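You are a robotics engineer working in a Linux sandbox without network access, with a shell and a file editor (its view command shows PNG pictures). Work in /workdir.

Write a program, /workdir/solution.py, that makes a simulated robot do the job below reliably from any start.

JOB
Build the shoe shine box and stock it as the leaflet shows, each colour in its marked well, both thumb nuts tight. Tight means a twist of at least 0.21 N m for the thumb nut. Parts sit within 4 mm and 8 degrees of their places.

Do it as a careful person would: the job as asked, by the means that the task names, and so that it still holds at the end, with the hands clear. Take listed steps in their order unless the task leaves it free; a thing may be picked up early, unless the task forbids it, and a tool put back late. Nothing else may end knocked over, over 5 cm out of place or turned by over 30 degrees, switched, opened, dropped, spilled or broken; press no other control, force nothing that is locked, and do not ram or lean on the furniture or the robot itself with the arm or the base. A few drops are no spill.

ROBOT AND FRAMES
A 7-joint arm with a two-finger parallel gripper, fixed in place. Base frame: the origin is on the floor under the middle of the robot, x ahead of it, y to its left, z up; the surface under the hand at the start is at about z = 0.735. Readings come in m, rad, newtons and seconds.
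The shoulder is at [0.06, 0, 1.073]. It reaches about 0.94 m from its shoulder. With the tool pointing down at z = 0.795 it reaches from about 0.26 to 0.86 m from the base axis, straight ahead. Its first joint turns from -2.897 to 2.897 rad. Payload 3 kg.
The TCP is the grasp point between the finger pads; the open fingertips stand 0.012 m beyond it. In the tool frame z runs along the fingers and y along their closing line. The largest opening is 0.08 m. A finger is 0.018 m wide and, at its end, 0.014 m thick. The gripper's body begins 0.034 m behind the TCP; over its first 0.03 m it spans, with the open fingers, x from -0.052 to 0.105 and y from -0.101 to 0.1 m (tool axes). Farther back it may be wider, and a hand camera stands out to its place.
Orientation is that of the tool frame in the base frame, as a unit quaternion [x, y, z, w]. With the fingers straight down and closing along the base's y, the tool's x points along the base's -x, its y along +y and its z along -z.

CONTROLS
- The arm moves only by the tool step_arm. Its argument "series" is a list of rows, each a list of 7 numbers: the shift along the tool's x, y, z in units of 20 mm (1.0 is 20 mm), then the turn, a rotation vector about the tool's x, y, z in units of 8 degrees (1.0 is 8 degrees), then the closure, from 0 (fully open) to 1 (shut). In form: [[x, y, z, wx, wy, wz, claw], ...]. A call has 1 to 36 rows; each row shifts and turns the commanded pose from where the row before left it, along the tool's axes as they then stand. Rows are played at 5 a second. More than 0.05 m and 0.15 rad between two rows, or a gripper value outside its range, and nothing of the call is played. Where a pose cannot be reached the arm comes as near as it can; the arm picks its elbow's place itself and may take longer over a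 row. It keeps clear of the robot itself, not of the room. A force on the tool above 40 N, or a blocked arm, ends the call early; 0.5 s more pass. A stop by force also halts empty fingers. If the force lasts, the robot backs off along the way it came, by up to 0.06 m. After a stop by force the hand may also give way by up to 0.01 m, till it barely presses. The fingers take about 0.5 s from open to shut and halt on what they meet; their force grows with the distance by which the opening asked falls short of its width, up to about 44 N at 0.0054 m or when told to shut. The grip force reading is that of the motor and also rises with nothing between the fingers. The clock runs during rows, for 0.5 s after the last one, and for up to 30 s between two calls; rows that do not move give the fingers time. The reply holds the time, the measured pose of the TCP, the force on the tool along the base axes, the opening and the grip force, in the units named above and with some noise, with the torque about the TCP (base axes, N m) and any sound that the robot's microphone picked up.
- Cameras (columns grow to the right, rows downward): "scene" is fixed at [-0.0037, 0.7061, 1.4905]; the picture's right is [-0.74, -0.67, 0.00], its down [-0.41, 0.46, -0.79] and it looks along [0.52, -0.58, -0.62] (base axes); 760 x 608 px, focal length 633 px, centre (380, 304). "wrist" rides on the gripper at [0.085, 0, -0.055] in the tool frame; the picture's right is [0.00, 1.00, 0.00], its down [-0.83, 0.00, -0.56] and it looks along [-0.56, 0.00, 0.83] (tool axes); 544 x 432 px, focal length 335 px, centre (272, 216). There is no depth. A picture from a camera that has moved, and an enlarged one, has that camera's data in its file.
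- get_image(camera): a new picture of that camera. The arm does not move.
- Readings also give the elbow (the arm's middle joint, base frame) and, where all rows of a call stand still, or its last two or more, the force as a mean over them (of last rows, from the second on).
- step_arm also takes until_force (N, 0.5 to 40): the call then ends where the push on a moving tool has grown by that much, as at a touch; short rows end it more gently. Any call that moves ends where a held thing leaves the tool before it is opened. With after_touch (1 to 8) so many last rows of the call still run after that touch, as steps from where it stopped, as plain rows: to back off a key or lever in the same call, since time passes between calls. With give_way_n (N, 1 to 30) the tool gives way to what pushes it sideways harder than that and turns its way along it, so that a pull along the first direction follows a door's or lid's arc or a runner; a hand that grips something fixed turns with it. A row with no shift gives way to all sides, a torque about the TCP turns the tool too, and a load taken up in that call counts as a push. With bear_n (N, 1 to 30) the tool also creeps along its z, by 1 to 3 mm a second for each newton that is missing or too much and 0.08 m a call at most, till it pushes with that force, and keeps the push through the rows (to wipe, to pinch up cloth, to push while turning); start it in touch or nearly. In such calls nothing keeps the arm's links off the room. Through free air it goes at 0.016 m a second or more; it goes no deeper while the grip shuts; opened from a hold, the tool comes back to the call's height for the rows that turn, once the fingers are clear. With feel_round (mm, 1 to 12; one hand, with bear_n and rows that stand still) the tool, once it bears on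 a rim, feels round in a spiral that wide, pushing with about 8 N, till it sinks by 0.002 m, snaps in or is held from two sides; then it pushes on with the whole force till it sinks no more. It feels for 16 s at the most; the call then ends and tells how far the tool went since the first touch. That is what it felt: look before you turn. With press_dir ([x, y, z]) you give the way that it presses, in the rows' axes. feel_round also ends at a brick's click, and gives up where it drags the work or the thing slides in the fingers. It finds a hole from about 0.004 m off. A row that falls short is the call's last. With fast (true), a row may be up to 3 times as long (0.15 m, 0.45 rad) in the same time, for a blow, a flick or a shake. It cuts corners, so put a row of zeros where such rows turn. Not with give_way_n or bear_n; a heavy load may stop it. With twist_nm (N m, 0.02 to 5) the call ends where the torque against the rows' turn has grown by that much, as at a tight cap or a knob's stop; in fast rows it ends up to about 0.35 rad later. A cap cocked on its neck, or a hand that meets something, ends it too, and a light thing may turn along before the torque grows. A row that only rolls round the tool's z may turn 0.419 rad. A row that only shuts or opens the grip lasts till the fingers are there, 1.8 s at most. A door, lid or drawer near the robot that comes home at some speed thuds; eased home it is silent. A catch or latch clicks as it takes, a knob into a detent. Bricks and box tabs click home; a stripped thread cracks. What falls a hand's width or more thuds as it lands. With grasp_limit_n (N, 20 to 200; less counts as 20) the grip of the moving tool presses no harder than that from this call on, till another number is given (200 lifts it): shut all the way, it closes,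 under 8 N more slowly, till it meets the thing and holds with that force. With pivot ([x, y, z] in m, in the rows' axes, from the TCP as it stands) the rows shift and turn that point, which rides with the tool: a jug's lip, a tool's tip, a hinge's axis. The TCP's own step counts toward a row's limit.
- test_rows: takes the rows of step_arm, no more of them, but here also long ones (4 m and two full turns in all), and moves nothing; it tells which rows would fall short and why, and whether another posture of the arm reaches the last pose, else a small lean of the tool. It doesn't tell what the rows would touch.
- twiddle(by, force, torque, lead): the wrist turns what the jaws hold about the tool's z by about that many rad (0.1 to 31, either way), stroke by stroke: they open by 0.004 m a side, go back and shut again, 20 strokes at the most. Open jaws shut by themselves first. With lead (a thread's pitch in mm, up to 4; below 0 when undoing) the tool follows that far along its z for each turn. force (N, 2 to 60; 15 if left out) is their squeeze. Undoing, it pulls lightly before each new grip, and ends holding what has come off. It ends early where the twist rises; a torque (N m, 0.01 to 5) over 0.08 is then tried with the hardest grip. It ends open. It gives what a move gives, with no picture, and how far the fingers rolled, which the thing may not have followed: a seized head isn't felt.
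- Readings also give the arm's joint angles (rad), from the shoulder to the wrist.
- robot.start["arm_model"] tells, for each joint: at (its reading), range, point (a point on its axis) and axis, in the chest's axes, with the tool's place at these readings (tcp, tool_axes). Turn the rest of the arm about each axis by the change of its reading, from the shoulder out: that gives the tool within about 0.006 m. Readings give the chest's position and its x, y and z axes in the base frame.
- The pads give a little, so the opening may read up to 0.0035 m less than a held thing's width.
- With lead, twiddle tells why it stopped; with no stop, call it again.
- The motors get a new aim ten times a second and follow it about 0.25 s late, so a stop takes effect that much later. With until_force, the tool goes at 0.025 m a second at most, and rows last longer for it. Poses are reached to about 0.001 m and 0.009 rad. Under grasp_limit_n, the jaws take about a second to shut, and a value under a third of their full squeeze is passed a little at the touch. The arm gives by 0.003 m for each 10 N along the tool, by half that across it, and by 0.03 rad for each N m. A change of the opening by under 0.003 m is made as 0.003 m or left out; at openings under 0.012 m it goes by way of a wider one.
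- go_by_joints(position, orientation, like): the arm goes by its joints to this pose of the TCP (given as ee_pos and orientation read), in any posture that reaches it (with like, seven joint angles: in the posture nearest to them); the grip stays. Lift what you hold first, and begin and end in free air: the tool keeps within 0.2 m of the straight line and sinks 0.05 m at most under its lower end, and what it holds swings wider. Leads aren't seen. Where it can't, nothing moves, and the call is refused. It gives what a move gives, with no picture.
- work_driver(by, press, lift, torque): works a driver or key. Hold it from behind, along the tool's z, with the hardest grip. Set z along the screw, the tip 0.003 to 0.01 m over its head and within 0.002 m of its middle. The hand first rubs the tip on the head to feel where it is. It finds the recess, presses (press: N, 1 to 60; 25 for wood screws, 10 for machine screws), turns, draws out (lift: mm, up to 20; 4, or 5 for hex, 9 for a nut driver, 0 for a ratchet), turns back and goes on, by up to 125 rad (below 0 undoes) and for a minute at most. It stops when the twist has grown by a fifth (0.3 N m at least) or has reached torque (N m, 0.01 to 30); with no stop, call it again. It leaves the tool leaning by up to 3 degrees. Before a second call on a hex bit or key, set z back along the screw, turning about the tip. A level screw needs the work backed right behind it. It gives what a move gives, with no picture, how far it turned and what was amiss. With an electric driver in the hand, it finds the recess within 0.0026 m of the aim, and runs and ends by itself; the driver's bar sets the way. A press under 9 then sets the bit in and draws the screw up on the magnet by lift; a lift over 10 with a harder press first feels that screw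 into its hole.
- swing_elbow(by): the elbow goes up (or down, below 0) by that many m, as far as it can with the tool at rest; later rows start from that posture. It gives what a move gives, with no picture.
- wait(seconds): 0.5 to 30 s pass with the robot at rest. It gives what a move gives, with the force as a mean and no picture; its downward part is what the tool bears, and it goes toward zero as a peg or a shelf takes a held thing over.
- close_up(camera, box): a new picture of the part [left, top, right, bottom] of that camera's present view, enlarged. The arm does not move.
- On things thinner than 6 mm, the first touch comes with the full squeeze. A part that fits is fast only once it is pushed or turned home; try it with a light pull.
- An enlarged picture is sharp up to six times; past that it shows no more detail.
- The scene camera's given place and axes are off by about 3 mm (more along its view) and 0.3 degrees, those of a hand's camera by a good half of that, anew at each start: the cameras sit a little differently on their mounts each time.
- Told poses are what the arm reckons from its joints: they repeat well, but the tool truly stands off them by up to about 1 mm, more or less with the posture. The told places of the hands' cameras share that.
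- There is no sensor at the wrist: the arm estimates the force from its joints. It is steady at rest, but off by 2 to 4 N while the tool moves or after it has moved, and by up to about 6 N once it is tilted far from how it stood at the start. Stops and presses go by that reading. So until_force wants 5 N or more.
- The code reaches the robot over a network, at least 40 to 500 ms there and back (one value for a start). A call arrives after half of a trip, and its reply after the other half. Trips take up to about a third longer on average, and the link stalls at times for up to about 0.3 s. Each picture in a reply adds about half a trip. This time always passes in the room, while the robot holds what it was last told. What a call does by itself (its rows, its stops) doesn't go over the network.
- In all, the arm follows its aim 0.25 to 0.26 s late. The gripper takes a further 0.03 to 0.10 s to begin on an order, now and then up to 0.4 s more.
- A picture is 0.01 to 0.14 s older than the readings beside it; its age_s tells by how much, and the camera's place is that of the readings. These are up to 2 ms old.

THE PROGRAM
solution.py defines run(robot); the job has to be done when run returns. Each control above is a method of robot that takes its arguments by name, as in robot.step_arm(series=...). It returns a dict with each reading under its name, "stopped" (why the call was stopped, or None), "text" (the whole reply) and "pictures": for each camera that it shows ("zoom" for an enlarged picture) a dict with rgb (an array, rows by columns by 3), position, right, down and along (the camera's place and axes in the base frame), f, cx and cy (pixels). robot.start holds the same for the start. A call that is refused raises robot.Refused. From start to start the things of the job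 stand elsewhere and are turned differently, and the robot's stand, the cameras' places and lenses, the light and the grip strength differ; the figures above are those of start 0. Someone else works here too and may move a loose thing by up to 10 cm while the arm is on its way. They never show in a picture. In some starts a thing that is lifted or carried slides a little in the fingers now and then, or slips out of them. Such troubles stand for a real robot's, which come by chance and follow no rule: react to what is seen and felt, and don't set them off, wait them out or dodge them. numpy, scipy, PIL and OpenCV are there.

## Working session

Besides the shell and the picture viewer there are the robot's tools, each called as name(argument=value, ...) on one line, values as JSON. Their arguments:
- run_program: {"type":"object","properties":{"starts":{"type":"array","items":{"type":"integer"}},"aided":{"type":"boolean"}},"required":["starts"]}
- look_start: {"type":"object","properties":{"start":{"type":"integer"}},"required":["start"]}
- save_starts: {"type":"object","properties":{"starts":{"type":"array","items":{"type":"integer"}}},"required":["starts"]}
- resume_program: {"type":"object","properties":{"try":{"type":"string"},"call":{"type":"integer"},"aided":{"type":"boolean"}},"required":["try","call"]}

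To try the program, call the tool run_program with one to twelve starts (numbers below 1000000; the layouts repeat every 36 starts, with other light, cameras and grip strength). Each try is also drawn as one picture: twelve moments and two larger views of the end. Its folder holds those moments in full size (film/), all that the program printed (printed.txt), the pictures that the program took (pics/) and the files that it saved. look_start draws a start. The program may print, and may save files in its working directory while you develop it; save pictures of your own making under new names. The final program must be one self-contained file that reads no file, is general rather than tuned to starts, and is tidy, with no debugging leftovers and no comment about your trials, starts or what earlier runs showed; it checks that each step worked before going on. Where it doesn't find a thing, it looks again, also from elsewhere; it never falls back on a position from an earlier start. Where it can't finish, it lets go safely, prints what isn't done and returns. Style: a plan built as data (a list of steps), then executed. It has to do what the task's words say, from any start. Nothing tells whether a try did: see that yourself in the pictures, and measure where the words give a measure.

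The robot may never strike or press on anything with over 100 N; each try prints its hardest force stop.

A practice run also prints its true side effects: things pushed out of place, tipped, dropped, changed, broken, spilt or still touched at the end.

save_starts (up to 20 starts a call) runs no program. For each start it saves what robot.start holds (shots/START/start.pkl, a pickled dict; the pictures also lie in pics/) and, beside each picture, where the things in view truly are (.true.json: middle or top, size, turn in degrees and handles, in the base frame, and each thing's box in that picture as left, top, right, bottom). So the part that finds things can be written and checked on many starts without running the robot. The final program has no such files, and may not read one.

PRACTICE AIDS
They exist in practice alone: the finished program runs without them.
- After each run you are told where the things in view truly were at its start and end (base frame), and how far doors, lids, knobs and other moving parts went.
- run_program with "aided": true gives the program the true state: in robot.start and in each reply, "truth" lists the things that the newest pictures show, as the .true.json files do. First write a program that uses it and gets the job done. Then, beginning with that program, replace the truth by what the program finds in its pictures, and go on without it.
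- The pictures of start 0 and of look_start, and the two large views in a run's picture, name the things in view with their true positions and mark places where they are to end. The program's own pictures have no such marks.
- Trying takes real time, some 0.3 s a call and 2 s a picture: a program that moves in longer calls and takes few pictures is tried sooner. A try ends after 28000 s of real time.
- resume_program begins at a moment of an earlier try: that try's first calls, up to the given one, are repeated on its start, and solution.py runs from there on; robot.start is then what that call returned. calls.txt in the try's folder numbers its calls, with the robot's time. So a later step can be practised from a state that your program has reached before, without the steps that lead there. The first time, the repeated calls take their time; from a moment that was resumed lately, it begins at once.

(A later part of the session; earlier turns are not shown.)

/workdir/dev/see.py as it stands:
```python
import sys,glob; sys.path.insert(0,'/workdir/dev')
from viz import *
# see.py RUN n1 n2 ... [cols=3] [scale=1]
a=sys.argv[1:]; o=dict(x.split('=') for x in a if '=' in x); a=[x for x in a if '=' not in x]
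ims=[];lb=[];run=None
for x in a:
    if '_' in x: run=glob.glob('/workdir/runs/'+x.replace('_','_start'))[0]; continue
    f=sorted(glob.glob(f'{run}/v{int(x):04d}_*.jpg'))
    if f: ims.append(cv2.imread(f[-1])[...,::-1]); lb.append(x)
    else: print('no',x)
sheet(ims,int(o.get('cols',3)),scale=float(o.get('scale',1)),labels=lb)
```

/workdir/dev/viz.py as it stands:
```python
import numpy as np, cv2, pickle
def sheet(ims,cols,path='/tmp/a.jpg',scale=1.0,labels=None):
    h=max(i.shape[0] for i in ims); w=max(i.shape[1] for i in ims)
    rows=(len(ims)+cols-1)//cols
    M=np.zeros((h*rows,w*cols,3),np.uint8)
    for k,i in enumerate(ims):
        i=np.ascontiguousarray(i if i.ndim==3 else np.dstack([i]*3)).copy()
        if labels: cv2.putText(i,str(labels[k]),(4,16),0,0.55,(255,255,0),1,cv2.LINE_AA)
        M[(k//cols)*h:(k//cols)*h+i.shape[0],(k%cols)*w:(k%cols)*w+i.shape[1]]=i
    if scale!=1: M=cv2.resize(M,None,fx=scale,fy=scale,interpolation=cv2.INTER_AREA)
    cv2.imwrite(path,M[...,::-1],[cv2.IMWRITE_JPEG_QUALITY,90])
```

```bash
cd /workdir; cat src/f_things.py
```

```text
# ---------------------------------------------------------------------------------------------- the things

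# A look is one way in which a thing may stand or lie: the piece of it that shows, the attitudes to start from,
# how freely these vary about its three axes, and the paint that shows if it isn't the thing's own.
Look = namedtuple("Look", "shape attitudes sway paint", defaults=[None])


def tipped(degrees, count):
    return np.concatenate([turn(np.outer(around(count), Z)) @ turn(angle * DEG * X) for angle in degrees])


def disc_looks(top, shape, underside):
    return [Look(top, tipped([0], 1), (0, 0, 0)), Look(top, tipped([18], 8), (0.5, 0.5, 0)), Look(top, tipped([50, 90], 12), (1, 1, 0)),
            Look(shape, tipped([180], 1), (0, 0, 0), underside), Look(shape, tipped([95, 130, 160], 12), (1, 1, 0), underside)]


def stick_looks(top, shape):
    return [Look(top, tipped([0], 1), (0, 0, 0)), Look(shape, tipped([65, 80, 90], 24), (1, 1, 0)),
            Look(shape, tipped([20, 45, 115, 145, 180], 12), (1, 1, 0))]


def panel_looks(shape):
    return [Look(shape, tipped([0], 48), (0, 0, 1))]


Grips = namedtuple("Grips", "width span holds costs")


def grips(width, spots, tilts, depths, flips=(0,), cost=0, span=None):
    """Tool poses in a part's frame, and their costs, from spots (x, z) of one width and the depths of these in the fingers.

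    The span is the widest place that the fingers pass on their way there.
    """
    spot, tilt, depth, flip = grid(range(len(spots)), tilts, depths, flips)
    x, z = np.array(spots)[spot].T
    poses = flat(x * MM, 0, flip * np.pi, z * MM) @ pose(R=tool_axes(0 * tilt, tilt * DEG)) @ pose(np.outer(-depth * MM, Z))
    costs = np.minimum((tilt / 30) ** 2, 1.5 + np.abs(tilt) / 30) + (x / 45) ** 2 + (depth - min(depths)) / 2.5 + spot / 20
    return Grips(width * MM, (span or width) * MM, poses, cost + costs)


def edge_grips(xs):
    """Grips across the width of a long panel that lies on either face; the farther the fingertips sink past its middle, the better."""
    x, tilt, sink, face, flip = grid(xs, np.array([0, 15, -15, 25, -25, 33, -33, 40, -40]) * DEG, (7, 2.6, 0), (1, -1), (0, 1))
    frames = flat(x * MM, 0, 0 * x, 26 * MM) @ spin(face * np.pi / 2, X) @ spin(flip * np.pi)
    heights = (12 * np.cos(tilt) + 9 * np.abs(np.sin(tilt)) - sink) * MM
    return Grips(52 * MM, 52 * MM, frames @ pose(np.outer(heights, Z), tool_axes(0 * tilt, tilt)), 4.5 - sink / 3.5 + (x / 70) ** 2)


def rim(spots):
    """Frames at spots (x, z, tilt) on a panel's rim and at their mirror images, with x along the rim and z into the panel."""
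    x, z, tilt = np.array(spots).T
    frames = flat(x * MM, 0, 0 * x, z * MM) @ pose(R=tool_axes(0 * x, tilt * DEG))
    return np.concatenate([frames, spin(np.pi) @ frames])


END_RIM = rim([(0, 125, 0), (19, 125, 0), (-49, 90.5, 61), (-41, 105, 61), (-57, 76, 61), (-68.5, 45, 90),
               (0, 0, 180), (18, 0, 180), (36, 0, 180)])
ODD_FEET = {SIDE: rim([(-139, 26, 90)]), DIVIDER: rim([(-70, 26, 90)]), END: rim([(0, 125, 0), (-52.5, 84.5, 61)])}


def rim_grips(frames):
    """Grips on a panel's faces from all round its rim."""
    holds = frames[:, None, None] @ pose(8 * MM * Z) @ spin(np.array([0, 15, -15, 30, -30]) * DEG, Y)[:, None] @ spin(around(2))
    return Grips(8 * MM, 8 * MM, holds.reshape(-1, 4, 4), np.full(len(frames) * 10, 4))


@dataclass(eq=False)
class Kind:
    """A kind of part. A fit of it counts from the quality sure on.

    Its seat takes it from entry above its place on; it may be let go as much as a drop too high.
    The spare grips serve only to lay it better. If it is round, it comes to lie on its side when let go at one of the lying tilts.
    """
    name: str
    shape: Shape
    looks: list
    sure: float
    grips: list
    entry: float
    drops: tuple = (0,)
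    spins: int = 1
    spare_grips: tuple = ()
    lying: tuple = (90,)

    @property
    def panel(self):
        return self.shape in (SIDE, DIVIDER, END)

    @property
    def plate(self):
        """The painted part of a panel."""
        return SIDE_PLATE if self.shape is SIDE else self.shape

    @property
    def round(self):
        return len(self.shape.profile) > 0

    @property
    def twins(self):
        """The turns that leave it as it was."""
        spins = spin(around(self.spins))
        return np.concatenate([spins, spins @ pose(self.shape.high * Z) @ spin(np.pi, Y)]) if self.shape in (SIDE, DIVIDER) else spins

    def upright(self, T):
        """Of the poses that are the same as T, one that stands on its foot as far as any does."""
        same = T @ self.twins
        return same[np.round(same[:, 2, 2], 3).argmax()]

    def lookalikes(self, T):
        """The pose, and the turned one that has nearly the same outline."""
        middle = pose(self.shape.middle)
        turned = {SIDE: spin(np.pi), REST: spin(np.pi), **dict.fromkeys((TIN, NUT), middle @ spin(np.pi, X) @ inverse(middle))}
        return [T, T @ turned[self.shape]] if self.shape in turned else [T]

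    def neighbours(self, T):
        """The poses that a fit at T may have been taken for."""
        ways, middle = level(around(6)), pose(self.shape.middle)
        poses = list(shifted(T, np.concatenate([9 * ways, np.outer((-14, -7, 0, 7, 14), Z)]) * MM))
        if self.panel:
            foot = pose(np.append(place(T, self.shape.middle)[:2], carry(T, self.shape.corners)[:, 2].min()))
            poses += list(foot @ spin(np.array([3, -3, 6, -6, 9, -9]) * DEG, unit(np.cross(Z, T[:3, 1]))) @ inverse(foot) @ T)
            shifts = np.concatenate([np.outer(np.arange(-32, 33, 8), X), np.outer((-7, 7), Y)])
        else:
            poses += list(T @ middle @ pose(R=turn(15 * DEG * ways)) @ inverse(middle))
            shifts = np.outer((-5, 0, 5), Z)
        return poses + [V for U in self.lookalikes(T) for V in U @ pose(shifts * MM)]

    def leeway(self, millimetres, degrees):
        return [millimetres] * 3 + [degrees, degrees, 0 if self.round else degrees]


ALL_TILTS = np.array([0, *np.outer([10, 20, 30, 40, 50, 60, 75, 90, 105, 120, 135, 155, 180], (1, -1)).ravel()])
SOME_TILTS = ALL_TILTS[:7]
OVERTURNING_TILTS = np.array([*np.outer([127, 135, 145, 160], (1, -1)).ravel(), 180])

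TINS = Kind("tin", TIN, disc_looks(LID, TIN, "steel"), 0.55, [grips(44, [(0, 14), (0, 10.5)], ALL_TILTS, (5, 8, 10))],
            7.7 * MM, (0, 3 * MM), 24, [grips(44, [(0, 6)], OVERTURNING_TILTS, (6, 9))], (90, 105))
BOTTLES = Kind("bottle", BOTTLE, stick_looks(BOTTLE, BOTTLE), 0.42,
               [grips(21, [(0, 83)], ALL_TILTS, (3, 7)), grips(30, [(0, 50), (0, 35), (0, 18)], ALL_TILTS[7:], (2, 7), cost=0.5)],
               16 * MM, (0,), 24)
DAUBERS = Kind("dauber", DAUBER, stick_looks(BRUSH, DAUBER), 0.36,
               [grips(24, [(0, 65)], ALL_TILTS, (3, 6, 8)), grips(14, [(0, 40), (0, 25), (0, 12)], ALL_TILTS[9:], (3, 7), cost=2, span=24)],
               16 * MM, (0,), 24)
NUTS = Kind("thumb nut", NUT, disc_looks(NUT, NUT, None), 0.52, [grips(29, [(0, 10.5)], ALL_TILTS, (5, 7, 9))],
            8 * MM, (0,), 24, [grips(29, [(0, 7), (0, 5)], OVERTURNING_TILTS, (7, 9))], (90, 105))
SIDES = Kind("side panel", SIDE, panel_looks(SIDE), 0.5,
             [grips(8, [(x, z) for z in (36, 43) for x in (24, -24, 34, -34, 46, -46)], SOME_TILTS, (3, 6), (0, 1))],
             54 * MM, (0, 4 * MM), 1,
             (edge_grips((0, 35, -35, 70, -70, 100, -100)),
              grips(8, [(x, 36) for x in (75, -75, 118, -118)], ALL_TILTS[:11], (4,), (0, 1), cost=-1)))
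DIVIDERS = Kind("divider", DIVIDER, panel_looks(DIVIDER), 0.5,
                [grips(8, [(x, z) for z in (40, 46) for x in (0, 21, -21)], SOME_TILTS, (3, 7))],
                52 * MM, (0, 4 * MM, 8 * MM, 12 * MM), 2,
                (edge_grips((0, 25, -25, 50, -50)), grips(8, [(50, 36), (-50, 36)], ALL_TILTS[:11], (4,), cost=1)))
ENDS = Kind("end panel", END, panel_looks(END), 0.5,
            [grips(8, [(x, z) for z in (110, 117) for x in (0, 18, -18, 24, -24)], SOME_TILTS, (3, 6))],
            54 * MM, (0, 4 * MM), 2, (rim_grips(END_RIM[:len(END_RIM) // 2]),))
RESTS = Kind("foot rest", REST, [Look(SOLE, tipped([0], 72), (0.5, 0.3, 1)), Look(SOLE, tipped([-60, -30, 30, 60], 36), (3, 1, 1))], 0.48,
             [grips(54, [(x, 6) for x in (0, 20, -20, 45, -45)], SOME_TILTS, (6, 8), (0, 1))], 28 * MM)


@dataclass(eq=False)
class Thing:
    """One part. Once lost it has no pose and is sought near where it was; once in its seat it has the step that put it there."""
    kind: Kind
    paint: str
    pose: np.ndarray = None
    near: np.ndarray = None
    step: object = None
    guesses: list = field(default_factory=list)
    misses: list = field(default_factory=list)
    rests: tuple = ()

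    @property
    def solid(self):
        return self.kind.shape, self.pose

    @property
    def centre(self):
        return place(self.pose, self.kind.shape.middle)

    def __str__(self):
        return f"{self.paint} {self.kind.name}"


Find = namedtuple("Find", "merit kind paint pose")


def overlap(shape, T, others):
    """The share of the shape's core that lies inside any of the others (shape, pose)."""
    points = carry(T, shape.skin[::3] - 3.5 * MM * shape.normals[::3])
    return max([np.mean(other.distance(carry(inverse(U), points)) < 0) for other, U in others], default=0)


def in_rack(shape, rack):
    """The poses in which the rack holds a part of this shape."""
    spots = [(x * MM, y * MM, -10 * MM) for panel, x, y, _ in SLOTS if panel is shape] + [(0, 0, 0)] * (shape is REST)
    return (rack @ pose(np.reshape(spots, (-1, 1, 3))) @ spin(around(2))).reshape(-1, 4, 4)


def on_end_in_rack(shape, rack):
    """The poses in which one pair of the rack's jaws holds a panel on an edge that isn't its foot."""
    spots = np.array([(x + side * out, y, -10) for _, x, y, out in SLOTS for side in (1, -1)]) * MM
    return (rack @ pose(spots[:, None, None]) @ spin(around(2))[:, None] @ inverse(ODD_FEET[shape])).reshape(-1, 4, 4) if shape in ODD_FEET else []


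def candidates(survey, thing, known, hints):
    """Rough poses for the thing in the survey, each with its likeness and its look. Till it is lost, two looks will do."""
    kind, spots = thing.kind, {}
    for look in kind.looks[:2 if thing.near is None else None]:
        paint = look.paint or thing.paint
        if paint not in spots:
            spots[paint] = survey.spots(kind.shape, paint, 40)
            for shape, T in known:
                points = carry(inverse(T), spots[paint])
                if shape is LEAFLET:
                    spots[paint] = spots[paint][~np.all([shape.hides(place(inverse(T), v.eye), points, 3 * MM) for v in survey.views], 0)]
                elif shape is not BASE:
                    spots[paint] = spots[paint][shape.distance(points) > MM]
        if len(spots[paint]):
            yield from zip(*survey.by_paint(look, paint, spots[paint][:14], 3 + (kind is SIDES), hints), itertools.repeat(look))
            if kind.panel:
                yield from zip(*survey.by_cover(kind.plate, paint, spots[paint][:8], 3, known), itertools.repeat(look))


def finds(survey, thing, known, hints):
    """What may be this thing in the survey, apart from the known things (shape, pose).

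    Places where it was missed, and those far from where it was lost, count less.
    """
    kind = thing.kind
    for T, likeness, look in candidates(survey, thing, known, hints):
        if likeness > 0.2 and overlap(kind.shape, T, known) < 0.55:
            leeway = kind.leeway(4, 1 if abs(T[2, 2]) > 0.9999 else 6)
            best = max((fit(kind.shape, U, survey.views, leeway, reaches=(4, 3, 2)) for U in kind.lookalikes(T)), key=lambda f: f.quality)
            centre = place(best.pose, kind.shape.middle)
            doubt = 0.2 * min(sum(np.linalg.norm(miss - centre) < 0.03 for miss in thing.misses), 2)
            doubt += 0 if thing.near is None else np.clip(np.linalg.norm((centre - thing.near)[:2]) - 0.15, 0, 0.3)
            share = survey.share(look.shape, best.pose, look.paint or thing.paint)
            yield Find(likeness + best.quality + 0.5 * share - doubt, kind, thing.paint, best.pose)


def identify(survey, wanted, known, hints):
    """Gives poses to those of the wanted things that the survey shows, the most evident first. Hints gives likely poses for a kind."""
    taken, sorts = [], {(thing.kind, thing.paint): thing for thing in wanted}.values()
    found = [find for thing in sorts for find in finds(survey, thing, known, hints(thing.kind))]
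    for merit, kind, paint, T in sorted(found, key=lambda f: -f.merit):
        thing = next((t for t in wanted if t.pose is None and (t.kind, t.paint) == (kind, paint)), None)
        if thing and merit > 0.9 and overlap(kind.shape, T, known) < 0.55 and overlap(kind.shape, T, taken) < 0.05:
            thing.pose = T
            taken.append((kind.shape, T))
```

```bash
cd /workdir; cat src/g_plan.py
```

```text
# ---------------------------------------------------------------------------------------------- planning

HIGH = TABLE + 0.19
SLACK = 3.5 * MM


def hand_points(gap):
    """Points of the hand in the tool's frame, and the room that each one takes."""
    rows = [np.column_stack([carry(T, shape.skin), np.full(len(shape.skin), 0 if shape is FINGER else 2 * MM)])
            for shape, T in [*hand_pieces(pose(), gap), (CAMERA, pose())]]
    wrist = np.array([(0, 0, -150, 48), (0, -58, -135, 40), (0, 55, -122, 18)]) * MM
    return np.concatenate([*rows, wrist])


def part_points(shape):
    return np.column_stack([shape.skin[::3], np.zeros(len(shape.skin[::3]))])


def clearance(poses, spheres, solids, floor=TABLE, within=0.012):
    """For each pose, the least distance of its spheres (x, y, z, radius) from the floor and the solids (shape, pose)."""
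    form, poses = poses.shape[:-2], poses.reshape(-1, 4, 4)
    least = np.zeros(len(poses))
    for first in range(0, len(poses), 200):
        some = poses[first:first + 200].astype(np.float32)
        x, y, z = (some[:, i, :3] @ spheres[:, :3].T.astype(np.float32) + some[:, i, 3:] for i in range(3))
        room = np.minimum(z - floor - spheres[:, 3], within)
        reach = (spheres[:, 3] + within).astype(np.float32)
        for shape, T in solids:
            corners = carry(T, shape.corners).astype(np.float32)
            low, high = corners.min(0), corners.max(0)
            at = np.nonzero((z < high[2] + reach) & (x > low[0] - reach) & (x < high[0] + reach)
                            & (y > low[1] - reach) & (y < high[1] + reach))
            points, radii = carry(inverse(T), np.column_stack([x[at], y[at], z[at]])), spheres[at[1], 3]
            for group in (radii < 5 * MM, radii >= 5 * MM):
                if group.any():
                    where = at[0][group], at[1][group]
                    room[where] = np.minimum(room[where], shape.distance(points[group], within + radii[group].max()) - radii[group])
        least[first:first + 200] = room.min(1)
    return least.reshape(form)


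def in_the_way(things, poses, spheres, margin=2 * MM):
    return [thing for thing in things if clearance(poses, spheres, [thing.solid], 0).min() < margin]


def arm_balls(chain, q):
    """The centres of balls, 52 mm in radius, that fill the wrist and the forearm."""
    tools, joints, axes = chain.forward(q)
    back = axes[:, 4] * np.sign((axes[:, 4] * (joints[:, 3] - joints[:, 4])).sum(1, keepdims=True))
    spots = np.array([(0, -20), (0, 30), (0, 78), (60, 68), (120, 45), (130, -5), (190, 0), (250, 0)]) * MM
    forearm = joints[:, None, 4] + spots @ np.stack([back, axes[:, 5]], 1)
    return np.concatenate([carry(tools, np.outer((-0.19, -0.245), Z)), forearm], 1)


def arm_clearance(chain, q, solids):
    """The least distance of the forearm and the wrist from the table and the solids."""
    return clearance(pose(arm_balls(chain, q)), np.array([[0, 0, 0, 0.052]]), solids, within=0.04).min(1)


def way_up(tools):
    """The direction in which the open fingers leave what they straddle: upwards, and backwards too if they lean far."""
    closing, along = tools[..., :3, 1], tools[..., :3, 2]
    return unit(Z - closing * closing[..., 2:] - 0.6 * along * (along[..., 2:] > -0.68))


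def rise(tools, spheres, least):
    """How far each tool has to rise for its spheres to pass over everything."""
    lowest = (tools[..., 2, :3] @ spheres[:, :3].T - spheres[:, 3]).min(-1) + tools[..., 2, 3]
    return np.maximum(HIGH - lowest, least)


def stances(chain, tools, gap, solids, lift, roll=40 * DEG):
    """The cost of standing at each tool pose, having come down from lift above it, with the closing line level to within roll."""
    form, tools = tools.shape[:-2], tools.reshape(-1, 4, 4)
    costs = np.full(len(tools), np.inf)
    ok = np.flatnonzero((tools[:, 2, 2] < -0.3) & (np.abs(tools[:, 2, 1]) < np.sin(roll)))
    room = clearance(tools[ok], hand_points(gap), solids)
    ok, room = ok[room > 0.8 * MM], room[room > 0.8 * MM]
    if len(ok):
        q, joints = chain.postures(tools[ok])
        ok, room, q, joints = (v[joints > 0.05] for v in (ok, room, q, joints))
    if len(ok):
        above, reached = chain.solve(shifted(tools[ok], lift * way_up(tools[ok])), q, 12)
        joints, camera_low = np.minimum(joints, chain.room(above)), np.minimum(np.arcsin(tools[ok, 2, 0]), 0)
        cost = (3 * np.maximum(1 - room / (6 * MM), 0) ** 2 + 0.4 * (1 - room / 0.012) + 5 * np.maximum(1 - joints / 0.45, 0) ** 2
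                + 0.03 * (q[:, 6] ** 2 + q[:, 4] ** 2) + 1 + tools[ok, 2, 2] + 2 * camera_low ** 2)
        costs[ok] = np.where(reached & (joints > 0.05) & (arm_clearance(chain, q, solids) > 5 * MM), cost, np.inf)
    return costs.reshape(form)


def pickings(chain, tools, gap, solids):
    """The same for taking a thing, which the camera has to see from above."""
    costs, sighted = np.full(tools.shape[:-2], np.inf), tools[..., 2, 0] > -0.45
    costs[sighted] = stances(chain, tools[sighted], gap, solids, 0.19)
    return costs


def column(tool):
    """The tool poses on the ways to and from this one, with open fingers and with a load."""
    return shifted(tool, np.concatenate([np.outer(np.array([0, 8, 18, 32, 50, 75, 110]) * MM, way) for way in (way_up(tool), Z)]))


def column_clear(tool, gap, solids):
    return clearance(column(tool), hand_points(gap), solids).min() > 0.5 * MM


def placements(chain, span, hold, goals, solids, drops):
    """The cost of each hold (first axis) for putting the part at each goal, with the tool poses and drops for it."""
    tools = goals @ hold[:, None]
    costs, chosen = np.full(tools.shape[:2], np.inf), np.zeros(tools.shape[:2])
    for drop in drops:
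        todo = costs > 2
        cost = stances(chain, shifted(tools[todo], drop * Z), span + 2 * SLACK, solids, 0.17) + drop / (5 * MM)
        chosen[todo] = np.where(cost < costs[todo], drop, chosen[todo])
        costs[todo] = np.minimum(cost, costs[todo])
    return costs, shifted(tools, chosen[..., None] * Z), chosen


def best_placement(costs, tools, span, solids):
    for index in np.argsort(costs)[:12]:
        if np.isfinite(costs[index]) and column_clear(tools[index], span + 2 * SLACK, solids):
            return index
    return None


# Goals are poses for a part, with their costs, the drops from which it may be let go and the grips that may bring it there.
Goals = namedtuple("Goals", "poses costs drops grips")
Move = namedtuple("Move", "cost tool end gap hold grips")


def usable_grips(kind, goals, low=-1, high=20):
    """Of the holds with costs from low to high, those that clear the part itself and point down at some goal."""
    for width, span, holds, costs in goals.grips:
        usable = (costs > low) & (costs <= high) & ((goals.poses @ holds[:, None])[..., 2, 2].min(1) < -0.3)
        usable[usable] = clearance(holds[usable], hand_points(span + 2 * SLACK), [(kind.shape, pose())], -1) > 1.5 * MM
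        if usable.any():
            yield Grips(width, span, holds[usable], costs[usable])


def best_move(chain, kind, T, grips, goals, solids, bound):
    """The cheapest move below the bound, by one of these grips, that takes a part from T to one of the goals; or None."""
    _, span, holds, hold_costs = grips
    tools, gaps = T @ kind.twins @ holds[:, None], np.minimum(span + 2 * np.array([7 * MM, SLACK]), OPEN)
    options = np.array([pickings(chain, tools, gap, solids) + extra for gap, extra in zip(gaps, (0, 1.5))])
    live = np.flatnonzero(options.min((0, 2)) + hold_costs < bound)
    if len(live) == 0:
        return None
    costs, ends, _ = placements(chain, span, holds[live], goals.poses, solids, goals.drops)
    costs += goals.costs
    totals = options[:, live] + (costs.min(1) + hold_costs[live])[:, None]
    for index in np.argsort(totals, axis=None)[:40]:
        narrow, row, turned = np.unravel_index(index, totals.shape)
        tool = tools[live[row], turned]
        if totals.flat[index] >= bound:
            break
        end = best_placement(costs[row], ends[row], span, solids) if column_clear(tool, gaps[narrow], solids) else None
        if end is not None:
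            return Move(totals.flat[index], tool, ends[row, end], gaps[narrow], holds[live[row]], grips)
    return None


def plan_pick(chain, kind, T, goals, solids):
    """The best way to take a part at T so that it can be put at one of the goals, or None. Cheap holds are weighed first."""
    best, limits = None, (-1, 1.3, 2.5, 4, 5.5, 20)
    for low, high in zip(limits, limits[1:]):
        for grips in usable_grips(kind, goals, low, high):
            best = best_move(chain, kind, T, grips, goals, solids, best.cost if best else 99) or best
        if best and best.cost < high + 1.2:
            break
    return best


def free_motions(kind, T, motions, solids):
    """The first of the motions, as far as the part at T has room for them."""
    room = clearance(shifted(np.array([pose(), *motions]) @ T, 2 * MM * Z), part_points(kind.shape), solids, 0, 2 * MM)
    return motions[np.minimum.accumulate(room[1:]) > min(room[0], 0) - 0.5 * MM]


def turns_about(hub, angles):
    return pose(hub) @ spin(angles) @ pose(-hub)


def shoves(kind, T):
    """The ways to push a part from T: the level motions that it goes through, the spot that is pushed and the first direction."""
    axis, centre = 2 if kind.round else 0, place(T, kind.shape.middle)
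    yaw, length = heading(T[:3, axis]), np.ptp(kind.shape.corners[:, axis]) * np.hypot(*T[:2, axis])
    for way in level(yaw + around(4 if length > 0.05 else 8)):
        yield pose(np.outer(np.arange(0.008, 0.125, 0.008), way)), centre, way
    for end, sense in itertools.product((1, -1), repeat=2) if length > 0.05 and not kind.round else ():
        spot, hub = centre + np.outer((0.4, -0.3), end * length * level(yaw))
        yield turns_about(hub, sense * np.arange(0.008, 0.125, 0.008) / (0.7 * length)), spot, level(yaw + end * sense * np.pi / 2)


def stroke(chain, kind, T, shove, gap, solids):
    """The tool poses for as much of a shove as there is room for: first the start, then one for each motion.

    Both fingers push if the gap is shut, or else one of them.
    """
    (motions, spot, way), hand, part = shove, hand_points(gap), [(kind.shape, T)]
    motions, skin = free_motions(kind, T, motions, solids), carry(T, kind.shape.skin) - spot
    skin = skin[np.abs(skin @ np.cross(Z, way)) < 0.01]
    if len(motions) == 0 or len(skin) == 0:
        return []
    rear = skin[skin @ way < (skin @ way).min() + 4 * MM]
    swing, lean, height, side = grid(around(32), np.array([0, 12, -12, 22, 32]) * DEG, (0.1, 0.5), (1, -1) if gap else (0,))
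    axes = tool_axes(heading(way) + swing, lean)
    tips = carry(pose(R=axes), box((-9, 9), (-7, 7) if gap else (-14, 14), (12,)) * MM)
    lift = np.maximum(rear[:, 2].min() + height * np.ptp(rear[:, 2]), TABLE + 2 * MM - spot[2]) - tips[..., 2].min(1)
    starts = pose(spot + np.outer((skin @ way).min() - (tips @ way).max(1), way) + np.outer(lift, Z), axes)
    starts = starts @ pose(np.outer(side * (gap / 2 + 7 * MM), Y))
    ok = np.flatnonzero(clearance(starts, hand[::7], solids, within=MM) > -2 * MM)
    starts = shifted(starts[ok, None], np.outer(np.arange(1, -14, -1.5) * MM, way))
    apart = clearance(starts, hand[hand[:, 3] == 0][::2], part, 0, 4 * MM) > 2.5 * MM
    starts = starts[np.arange(len(ok)), apart.argmax(1)]
    costs = stances(chain, starts, gap, solids + part, 0.19) + (np.abs(np.sin(2 * swing)) + 2 * np.abs(lean) + height)[ok]
    starts, costs = (v[np.argsort(costs)[:min(np.isfinite(costs).sum(), 40)]] for v in (starts, costs))
    tracks = shifted(starts[:, None], carry(np.array([pose(), *motions]), spot[None])[:, 0] - spot)
    tracks[:, 1:, :3, 3] += 3 * MM * (motions[:, :3, :3] @ way)
    free = np.minimum.accumulate(clearance(tracks, hand[::2], solids, within=2 * MM), 1) > MM
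    for best in np.argsort(costs - free.sum(1))[:8]:
        track = tracks[best, free[best]]
        q, joints = chain.postures(track)
        track = track[np.logical_and.accumulate((joints > 0.05) & (arm_clearance(chain, q, solids) > 5 * MM))]
        if len(track) > 1 and column_clear(track[0], gap, solids + part) and column_clear(track[-1], gap, solids):
            return track
    return []


def grip_room(kind, T, goals, solids):
    """A function that tells, for poses to which a part at T may be slid, how much room the hand has to take it there."""
    options = []
    for _, span, holds, costs in usable_grips(kind, goals):
        hand, holds = hand_points(span + 3 * SLACK)[::3], (kind.twins @ holds[:, None]).reshape(-1, 4, 4)
        tools = T @ holds
        ok = (tools[:, 2, 2] < -0.6) & (tools[:, 2, 0] > -0.3) & (np.abs(tools[:, 2, 1]) < 0.14)
        ok[ok] = clearance(tools[ok], hand, []) > 0.8 * MM
        if ok.any():
            apart = leaders(carry(tools[ok], np.array([0 * Z, 0.1 * X, 0.1 * Y])), tools[ok, 2, 0] / 2 - tools[ok, 2, 2], 0.025, 16)
            options.append((holds[ok][apart], hand))
    return lambda poses: np.max([np.full(len(poses), -1.0), *[clearance(poses[:, None] @ holds, hand, solids, 0).max(1)
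                                                              for holds, hand in options]], 0)


# A push follows its track of tool poses with the fingers at a gap. If it has grips, the fingers then shut on the part.
Push = namedtuple("Push", "track gap end grips", defaults=[None])


def plan_snatch(chain, kind, T, solids):
    """The best way to take a lying stick with the fingers askew, so that it turns in them as they shut; or None."""
    if kind not in (BOTTLES, DAUBERS) or abs(T[2, 2]) > 0.4:
        return None
    (foot, _), (top, length), yaw = kind.shape.profile[0], kind.shape.profile[-1], heading(T[:3, 2])
    spots, skews = grid(np.linspace(0.26, 0.68, 7) * length, np.outer((30, 42, 50, 55, 59), (DEG, -DEG)).ravel())
    hubs = carry(T, np.outer(spots, Z))
    turns = [turns_about(hub, np.linspace(0, skew, 6)) for hub, skew in zip(hubs, skews)]
    touches = np.outer((foot, top), np.abs(np.tan(skews))) + 9 * MM / np.cos(skews)
    costs = skews ** 2 + np.maximum(touches + 4 * MM - [spots, length - spots], 0).sum(0) / (2 * MM)
    costs -= [0.6 * len(free_motions(kind, T, some, solids)) for some in turns]
    way, flip, lean, roll, side, sink = grid(range(len(spots)), (0, np.pi), np.array([0, 10, -10, 20]) * DEG, np.array([0, 6, -6]) * DEG,
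                                             np.array([0, 4, -4]) * MM, np.array([7, 4]) * MM)
    heights = np.maximum(-sink, TABLE + 2.5 * MM - hubs[way, 2]) + (12 * np.cos(lean) + 9 * np.abs(np.sin(lean))) * MM
    offsets, others = np.outer(side, level(yaw + np.pi / 2)), solids + [(kind.shape, T)]
    tools = pose(hubs[way] + offsets + np.outer(heights, Z), tool_axes(yaw + skews[way] + flip, lean)) @ spin(roll, X)
    costs = costs[way] + stances(chain, tools, OPEN, others, 0.19) + 60 * np.abs(side) + 4 * np.abs(roll) - 200 * sink
    best = best_placement(costs, tools, OPEN - 2 * SLACK, others)
    if best is None:
        return None
    return Push(tools[[best]], OPEN, shifted(turns[way[best]][-1] @ T, offsets[best]), Grips(2 * foot, 2 * kind.shape.high[0], None, None))


def scoop_track(T, frame, roll, last_roll, bite, twist):
    """The tool poses that tip a lying end panel up by the rim's frame, and the panel's pose once the fingers have shut.

    The lower finger starts by bite under the rim and goes deeper as the hand rolls, though the panel slides before it somewhat;
    its shutting lifts the rim the last of the way.
    """
    length, slope = carry(inverse(frame), END.corners)[:, 2].max(), np.arcsin(-(T @ frame)[2, 2])
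    share, hinge = np.linspace(0, 1, 7), T @ frame @ pose(length * Z - 4 * MM * Y)
    shutting = np.arcsin(36 * MM / length)
    rising = max(np.pi / 2 - last_roll - shutting - slope, 0)
    parts = hinge @ spin(np.append(share * rising, rising + shutting), X) @ inverse(hinge) @ T
    pads = parts[:-1] @ frame @ pose(-4 * MM * Y) @ spin(np.interp(share, (0, 1), (np.pi / 2 - roll - slope, shutting)), X)
    offsets = np.outer(np.interp(share, (0, 1), (bite, 28 * MM)) - 12 * MM, Z) + np.outer(OPEN / 2 - 2 * MM * (share == 0), Y)
    return pads @ pose(offsets) @ twist, shifted(parts[-1], 0.015 * pads[-1, :3, 2])


def plan_scoop(chain, kind, T, goals, solids):
    """The best way to get one finger under a raised edge of an end panel and tip the panel up between the fingers; or None."""
    if kind is not ENDS or abs(T[2, 1]) < 0.5:
        return None
    frames = END_RIM @ spin(np.pi * ((T @ END_RIM)[:, 2, 1] < 0))
    balance = np.abs(place(inverse(frames), 55 * MM * Z)[:, 0]) / 0.02 + 1.5 * (1 + frames[:, 2, 2])
    spot, roll, last_roll, bite, lean, flip = grid(range(len(frames)), np.array([48, 42, 35]) * DEG, np.array([60, 52]) * DEG,
                                                   np.array([24, 19, 14]) * MM, np.array([0, 18, -18]) * DEG, (0, np.pi))
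    tracks, ends = map(np.array, zip(*map(scoop_track, itertools.repeat(T), frames[spot], roll, last_roll, bite, spin(lean, Y) @ spin(flip))))
    costs = balance[spot] - 10 * roll - 4 * last_roll - 350 * bite + 3 * np.abs(lean)
    costs += stances(chain, tracks[:, 0], OPEN, solids + [(END, T)], 0.19, 65 * DEG)
    live = np.isfinite(costs)
    costs[live] += stances(chain, tracks[live, 2::2], OPEN, solids, 0.12, 65 * DEG).mean(1)
    for best in np.argsort(costs)[:min(np.isfinite(costs).sum(), 30)]:
        hold = inverse(ends[best]) @ tracks[best, -1]
        if column_clear(tracks[best, 0], OPEN, solids) and np.isfinite(placements(chain, 8 * MM, hold[None], goals.poses, solids, (0,))[0]).any():
            return Push(tracks[best], OPEN, ends[best], Grips(8 * MM, 8 * MM, None, None))
    return None


def pushes(chain, kind, T, solids):
    """Every push from T, of every length; an open finger is tried where the shut ones don't get far."""
    for shove in shoves(kind, T):
        track, gap = stroke(chain, kind, T, shove, 0, solids), 0
        if len(track) < 6:
            track, gap = max((track, 0), (stroke(chain, kind, T, shove, OPEN, solids), OPEN), key=lambda pair: len(pair[0]))
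        yield from (Push(track[:n + 1], gap, shove[0][n - 1] @ T) for n in range(1, len(track)))


def plan_push(chain, kind, T, goals, solids):
    """A snatch, or the first of up to three pushes after which a part at T can be taken, or else has more room; or None."""
    room_at = grip_room(kind, T, goals, solids)
    front, fallback = [[]], (room_at(T[None])[0] + 2 * MM, None)
    for _ in range(3):
        for done in front[:5]:
            there = done[-1].end if done else T
            last = plan_snatch(chain, kind, there, solids) or plan_scoop(chain, kind, there, goals, solids)
            if last:
                return [*done, last][0]
        series = [[*done, push] for done in front for push in pushes(chain, kind, done[-1].end if done else T, solids)]
        if not series:
            break
        ends = np.array([some[-1].end for some in series])
        rooms = room_at(ends)
        merits = rooms - 0.25 * MM * np.array([sum(len(push.track) for push in some) for some in series])
        marks = carry(ends, np.array([kind.shape.low, kind.shape.high]))
        for best in leaders(marks, np.where(rooms > MM, merits, -np.inf), 0.015, 8):
            if plan_pick(chain, kind, ends[best], goals, solids):
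                return series[best][0]
        fallback = max(fallback, (merits.max(), series[merits.argmax()][0]), key=lambda pair: pair[0])
        front = [series[i] for i in leaders(marks, merits, 0.02, 12)]
    return fallback[1]


def route(chain, start, goal, spheres, solids, floor):
    """Postures that lead from start to goal, raised and drawn in as far as needed to pass everything."""
    best = None
    for shoulder, elbow in ((0, 0), (0.12, 0), (0.3, 0.15), (0.3, 0), (0.5, 0.4), (0.55, 0.1), (0.8, 0.7)):
        offset = np.array([0, -shoulder, 0, elbow, 0, 0, 0])
        stops = np.clip([start, start + offset, goal + offset, goal] if shoulder else [start, goal], chain.low + 0.02, chain.high - 0.02)
        path = np.concatenate([np.linspace(a, b, 3 + int(np.abs(b - a).max() / 0.06)) for a, b in zip(stops, stops[1:])])
        room = np.minimum(clearance(chain.forward(path)[0], spheres, solids, floor, 0.03), arm_clearance(chain, path, solids))
        margin = room.min() - min(0.025, 0.8 * room[0], 0.8 * room[-1], room[0] - MM, room[-1] - MM)
        if best is None or margin > best[0]:
            best = margin, stops
        if margin >= 0:
            break
    if best[0] < -0.015:
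        raise Trouble("there is no clear way for the arm")
    return [q for a, b in zip(best[1], best[1][1:]) for q in legs(chain, a, b)]


def legs(chain, a, b):
    """Splits a move of the joints till each leg keeps the tool near a straight line."""
    points = chain.forward(np.linspace(a, b, 9))[0][:, :3, 3]
    off = points - np.linspace(points[0], points[-1], 9)
    if np.linalg.norm(off, axis=1).max() < 0.1 and points[:, 2].min() > points[[0, -1], 2].min() - 0.03:
        return [b]
    return legs(chain, a, (a + b) / 2) + legs(chain, (a + b) / 2, b)
```

```bash
cd /workdir; awk '/^STEP 10/{p=1} /^STEP 12/{p=0} p' runs/055_start150/log.txt | cut -c1-230; python dev/see.py 055_151 95 98 cols=2
```

```text
STEP 10  the far side panel, cleats inward call 589 cpu 274
   #595 refit red side panel q0.75 n446 [-0.3 0.4 0.7 | 0.43 0.05 0.00] tilt 0
   #595 locate red side panel q0.75 n446 [-0.3 0.4 0.7 | 0.43 0.05 0.00] tilt 0
   #595 refit red side panel q0.75 n446 [-0.0 -0.0 -0.0 | 0.00 -0.00 0.00] tilt 0
   #595 advance red side panel at [-225.0 -10.3 8.9 | -0.02 0.15 89.84] cpu 275
!  #595 take red side panel cost 3.0 gap 22 hold [-34.0 0.0 46.0 | 0.00 -0.00 0.00] tool z [-0.  0. -1.]
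   #599 refit red side panel q0.85 n147 [1.2 -0.5 -2.4 | -0.58 -0.35 0.01] tilt 1
   #599 refit red side panel q0.77 n586 [-0.1 -0.0 -0.1 | -0.04 -0.00 0.01] tilt 0
   #601 refit red side panel q0.78 n106 [1.4 -0.1 -1.2 | -0.09 -0.55 -0.06] tilt 1
   #601 refit red side panel q0.77 n694 [0.0 -0.0 -0.1 | -0.03 -0.03 -0.01] tilt 0
   #603 shut gap 7.7 force [ 0.81 -0.71  0.38]
   T #604 held red side panel in tool [-34.6   3.1  20.8], believed [-34.   3.  20.] tilt 0
   #605 lifted gap 7.7
   #605 gap 7.7
   #606 load q0.68 n34 [0.0 -0.2 -0.0 | -0.00 -0.00 -0.01]
   #608 go_by_joints: stopped: the held thing left the tool; the commanded pose is now the measured one [2.0, -0.4, -0.2] [0.32, 0.3, 0.03]
   T #608 red side panel moved [0.249, 0.518, 0.95] -> [0.326, 0.527, 0.793] tilt 0 -> 56 yaw 47.0 -> 72.0 (tcp [0.31 0.48 0.97])
!! #608 lost red side panel near [0.28 0.52 0.95]
!! #608 the far side panel, cleats inward: the red side panel has left the fingers
STEP 10  the far side panel, cleats inward call 609 cpu 276
   #621 identify ['red side panel [0.33 0.53 0.79] t56']
   #630 refit red side panel q0.72 n815 [0.2 -0.4 -0.4 | 0.09 -0.07 0.08] tilt 56
   #630 locate red side panel q0.72 n815 [0.2 -0.4 -0.4 | 0.09 -0.07 0.08] tilt 56
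   #639 refit red side panel q0.72 n815 [0.1 -0.0 0.1 | 0.03 0.02 0.00] tilt 56
   #639 locate red side panel q0.72 n815 [0.1 -0.0 0.1 | 0.03 0.02 0.00] tilt 56
   #639 advance red side panel at [-193.5 36.7 41.5 | 21.34 60.70 98.07] cpu 283
!  #639 take red side panel cost 14.6 gap 66 hold [-100.0 8.0 26.0 | -87.28 -25.85 25.85] tool z [ 0.58  0.2  -0.79]
   #643 refit red side panel q0.84 n186 [0.7 -0.6 -0.1 | 0.28 -0.08 0.05] tilt 56
   #643 refit red side panel q0.74 n1000 [0.1 -0.1 -0.1 | 0.03 -0.05 0.03] tilt 56
   #645 refit red side panel q0.75 n127 [0.9 0.4 -0.2 | 0.21 -0.09 -0.00] tilt 56
   #645 refit red side panel q0.73 n1128 [-0.1 0.3 -0.0 | 0.26 -0.03 -0.03] tilt 56
   #647 shut gap 51.5 force [ 0.75 -1.52  0.26]
   T #648 held red side panel in tool [-80.1   0.4  58.9], believed [-81.2   0.   58.6] tilt 56
   #649 lifted gap 51.5
   #649 gap 51.5
!! #649 set down red side panel
   #650 load q0.92 n78 [0.1 0.3 -0.3 | -0.06 0.21 -0.07]
   T #653 held red side panel in tool [-76.7  -0.1  66.9], believed [-81.5   0.3  58.5] tilt 85
   #656 load q0.76 n98 [1.2 1.2 -0.0 | -0.16 0.00 -0.52]
   #660 release at [-225.4 -145.9 146.9 | -69.27 69.21 69.00] force [ 1.2 -1.5 -0.8]
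   T #661 red side panel moved [0.181, 0.431, 0.882] -> [0.173, 0.439, 0.88] tilt 90 -> 90 yaw -42.0 -> -43.0 (tcp [0.17 0.44 0.98])
   T #662 red side panel moved [0.173, 0.439, 0.88] -> [0.125, 0.48, 0.791] tilt 90 -> 90 yaw -43.0 -> -44.0 (tcp [0.15 0.46 1.04])
   T #665 green end panel moved [0.047, 0.6, 0.805] -> [0.042, 0.605, 0.805] tilt 0 -> 7 yaw 47.0 -> 47.0 (tcp [0.11 0.42 1.14])
   #671 refit red side panel q0.12 n605 [-2.3 -0.6 -1.2 | 1.06 -0.12 -0.65] tilt 90
   #671 locate red side panel q0.79 n499 [87.8 68.1 -2.5 | 0.62 -0.39 -103.05] tilt 89
   #671 advance red side panel at [-293.2 -148.2 58.7 | -88.97 -10.17 -10.63] cpu 302
!  #671 take red side panel cost 11.1 gap 66 hold [70.0 -7.7 26.0 | -25.15 113.44 -113.44] tool z [-0.14  0.15 -0.98]
   #675 refit red side panel q0.91 n108 [0.0 -0.5 -0.0 | -0.01 -0.02 0.33] tilt 89
   #675 refit red side panel q0.81 n607 [-0.0 -0.1 -0.0 | 0.01 -0.02 0.09] tilt 89
   #677 refit red side panel q0.83 n97 [-0.3 -0.7 -0.1 | -0.49 0.02 0.06] tilt 90
   #677 refit red side panel q0.81 n704 [-0.1 -0.3 -0.0 | -0.21 0.02 -0.07] tilt 89
   #679 shut gap 51.5 force [-0.59 -0.58  0.31]
   T #680 held red side panel in tool [-59.3  -0.3  38.7], believed [-58.9   0.   39.3] tilt 90
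   #681 lifted gap 51.5
   #681 gap 51.5
!! #681 set down red side panel
   #682 load q0.72 n57 [-0.6 -1.0 -0.0 | -0.02 0.10 0.39]
   #688 load q0.65 n57 [-0.0 -0.0 -0.0 | -0.10 0.00 0.01]
   #691 step_arm: stopped in row 11: the force on the tool changed by as much as was asked; the commanded pose now lies on the r [-1.5, 0.1, 2.1] [0.27, -0.14, -0.14]
   #694 step_arm: stopped in row 11: the force on the tool changed by as much as was asked; the commanded pose now lies on the r [-0.9, 0.8, 1.7] [0.38, -0.33, -0.08]
   #698 release at [-224.8 -94.8 146.9 | 68.88 -69.07 69.06] force [-0.5  1.3  0.6]
   #711 refit red side panel q0.71 n610 [1.0 0.2 0.5 | -0.89 -0.29 0.16] tilt 90
   #711 locate red side panel q0.71 n610 [0.8 1.0 52.5 | -0.25 179.71 -1.40] tilt 90
   #711 advance red side panel at [-226.0 -147.2 147.9 | -68.40 69.91 68.37] cpu 322
!  #711 take red side panel cost 5.5 gap 22 hold [-26.1 0.0 48.6 | 0.00 -20.00 0.00] tool z [-0.66 -0.67 -0.34]
   #715 refit red side panel q0.83 n132 [2.7 -0.0 -0.7 | 0.08 -0.26 -0.03] tilt 90
   #715 refit red side panel q0.72 n739 [0.1 -0.0 0.0 | 0.09 0.01 -0.01] tilt 90
   #717 refit red side panel q0.85 n71 [1.3 -0.1 -0.7 | -0.20 -0.11 0.04] tilt 90
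   #717 refit red side panel q0.73 n809 [0.0 -0.0 -0.0 | -0.02 -0.00 -0.00] tilt 90
   #719 shut gap 7.7 force [-1.44  0.01  3.32]
   T #720 held red side panel in tool [-18.2   2.8  31.1], believed [-16.7   3.   30.2] tilt 90
   #721 lifted gap 7.7
   #721 gap 7.7
   #722 load q0.79 n30 [0.0 -0.4 0.0 | 0.00 -0.01 0.00]
   #728 load q0.81 n30 [0.0 0.2 0.0 | -0.00 -0.01 0.02]
   #729 load q0.81 n30 [0.0 0.0 0.0 | -0.00 -0.01 0.01]
   #729 base True q0.73 [-0.0 -0.1 -0.5 | -0.01 0.07 -0.08]
   #731 load q0.81 n30 [0.0 0.0 0.0 | -0.00 -0.01 0.01]
   #731 base True q0.78 [0.1 -0.1 0.1 | -0.01 0.03 -0.03]
   #739 settled [0.0 0.1 0.2 | 0.19 -0.18 -0.08]
   #740 stirred [-0.0 75.4 61.4 | 0.20 0.21 -180.00] force [ 0.3  0.4 -0.3]
   #742 release at [0.1 75.2 17.4 | -0.22 -0.20 179.93] force [-0.4  0.1 -0.5]
   #747 base True q0.75 [-1.1 0.2 -0.4 | -0.07 0.09 0.14]
   #747 refit red side panel q0.85 n118 [2.1 -0.9 -3.1 | -0.34 -0.98 0.41] tilt 1
   #747 locate red side panel q0.87 n166 [5.2 0.8 -6.0 | 1.54 -2.03 0.39] tilt 2
   #753 refit red side panel q0.76 n399 [1.7 -1.3 -4.0 | -0.48 -0.42 0.55] tilt 1
   #753 locate red side panel q0.76 n399 [1.7 -1.3 -4.0 | -0.48 -0.42 0.55] tilt 1
   #753 refit red side panel q0.78 n334 [-0.3 0.4 -0.5 | -0.00 -0.00 -0.00] tilt 0
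   #753 refit red side panel q0.77 n389 [0.3 -0.4 0.4 | -0.61 -0.27 -0.02] tilt 1
   #753 locate red side panel q0.77 n389 [0.3 -0.4 0.4 | -0.61 -0.27 -0.02] tilt 1
STEP 11  the near side panel, cleats inward call 754 cpu 328
   #763 refit red side panel q0.59 n708 [0.1 -0.5 0.3 | 1.54 -0.00 -0.03] tilt 180
   #763 locate red side panel q0.75 n643 [-0.0 -1.8 52.3 | -178.48 0.02 0.07] tilt 0
   #763 refit red side panel q0.75 n643 [-0.0 -0.1 -0.0 | 0.00 -0.00 0.00] tilt 0
   #763 advance red side panel at [-269.5 -9.8 8.0 | -0.11 -0.07 89.81] cpu 331
!  #763 take red side panel cost 2.7 gap 22 hold [24.0 0.0 46.0 | 0.00 -0.00 0.00] tool z [-0. -0. -1.]
   #767 refit red side panel q0.86 n157 [0.4 -0.7 -1.2 | -0.65 -0.39 0.00] tilt 1
   #767 refit red side panel q0.76 n753 [-0.1 0.1 0.1 | 0.22 -0.05 -0.01] tilt 0
   #769 refit red side panel q0.79 n107 [0.5 -0.3 -1.3 | -0.42 -0.17 0.02] tilt 0
   #769 refit red side panel q0.76 n861 [-0.0 -0.0 -0.1 | -0.08 0.01 0.01] tilt 0
   #771 shut gap 7.7 force [ 0.44 -0.64  0.  ]
   T #772 held red side panel in tool [24.4  2.4 20.1], believed [24.  3. 20.] tilt 0
   #773 lifted gap 7.7
   #773 gap 7.7
   #774 load q0.66 n57 [-0.0 -0.2 -0.0 | 0.00 -0.00 -0.02]
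   #778 load q0.76 n58 [-0.0 -0.0 -0.0 | 0.00 -0.00 -0.02]
   #779 load q0.77 n58 [-0.0 -0.0 -0.0 | 0.00 -0.00 -0.01]
   #779 base True q0.77 [1.0 0.4 0.7 | 0.06 -0.03 0.03]
   #781 load q0.70 n58 [-0.0 0.0 -0.0 | -0.00 -0.00 0.00]
   #781 base True q0.75 [-0.0 -0.5 0.2 | -0.02 -0.03 0.06]
   #788 settled [0.1 -0.0 0.3 | -0.06 0.15 0.05]
   #789 stirred [-0.3 -75.2 60.8 | -0.05 0.17 -0.18] force [-0.1 -1.  -0.4]
   #791 release at [-0.1 -74.9 17.2 | 0.12 0.15 -0.10] force [-1.1  0.4  0.4]
   T #792 red side panel moved [0.373, 0.318, 0.779] -> [0.372, 0.318, 0.775] tilt 0 -> 0 yaw -43.0 -> -43.0 (tcp [0.39 0.3  0.8 ])
   #796 base True q0.74 [-0.1 0.0 0.2 | 0.06 0.03 -0.00]
   #796 refit red side panel q0.83 n130 [0.7 -1.3 -3.3 | -1.23 -1.72 0.02] tilt 2
   #796 locate red side panel q0.81 n189 [1.0 0.9 1.8 | 1.12 3.27 0.06] tilt 4
   #802 refit red side panel q0.72 n316 [0.7 0.7 -3.1 | 0.57 -1.77 -0.43] tilt 2
   #802 locate red side panel q0.72 n316 [0.7 0.7 -3.1 | 0.57 -1.77 -0.43] tilt 2
   #802 refit red side panel q0.56 n297 [-1.3 -0.5 -0.3 | 0.00 -0.00 0.00] tilt 0
   #802 refit red side panel q0.72 n318 [0.1 0.4 0.1 | 0.64 -0.13 0.44] tilt 1
   #802 locate red side panel q0.72 n318 [0.1 0.4 0.1 | 0.64 -0.13 0.44] tilt 1
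```

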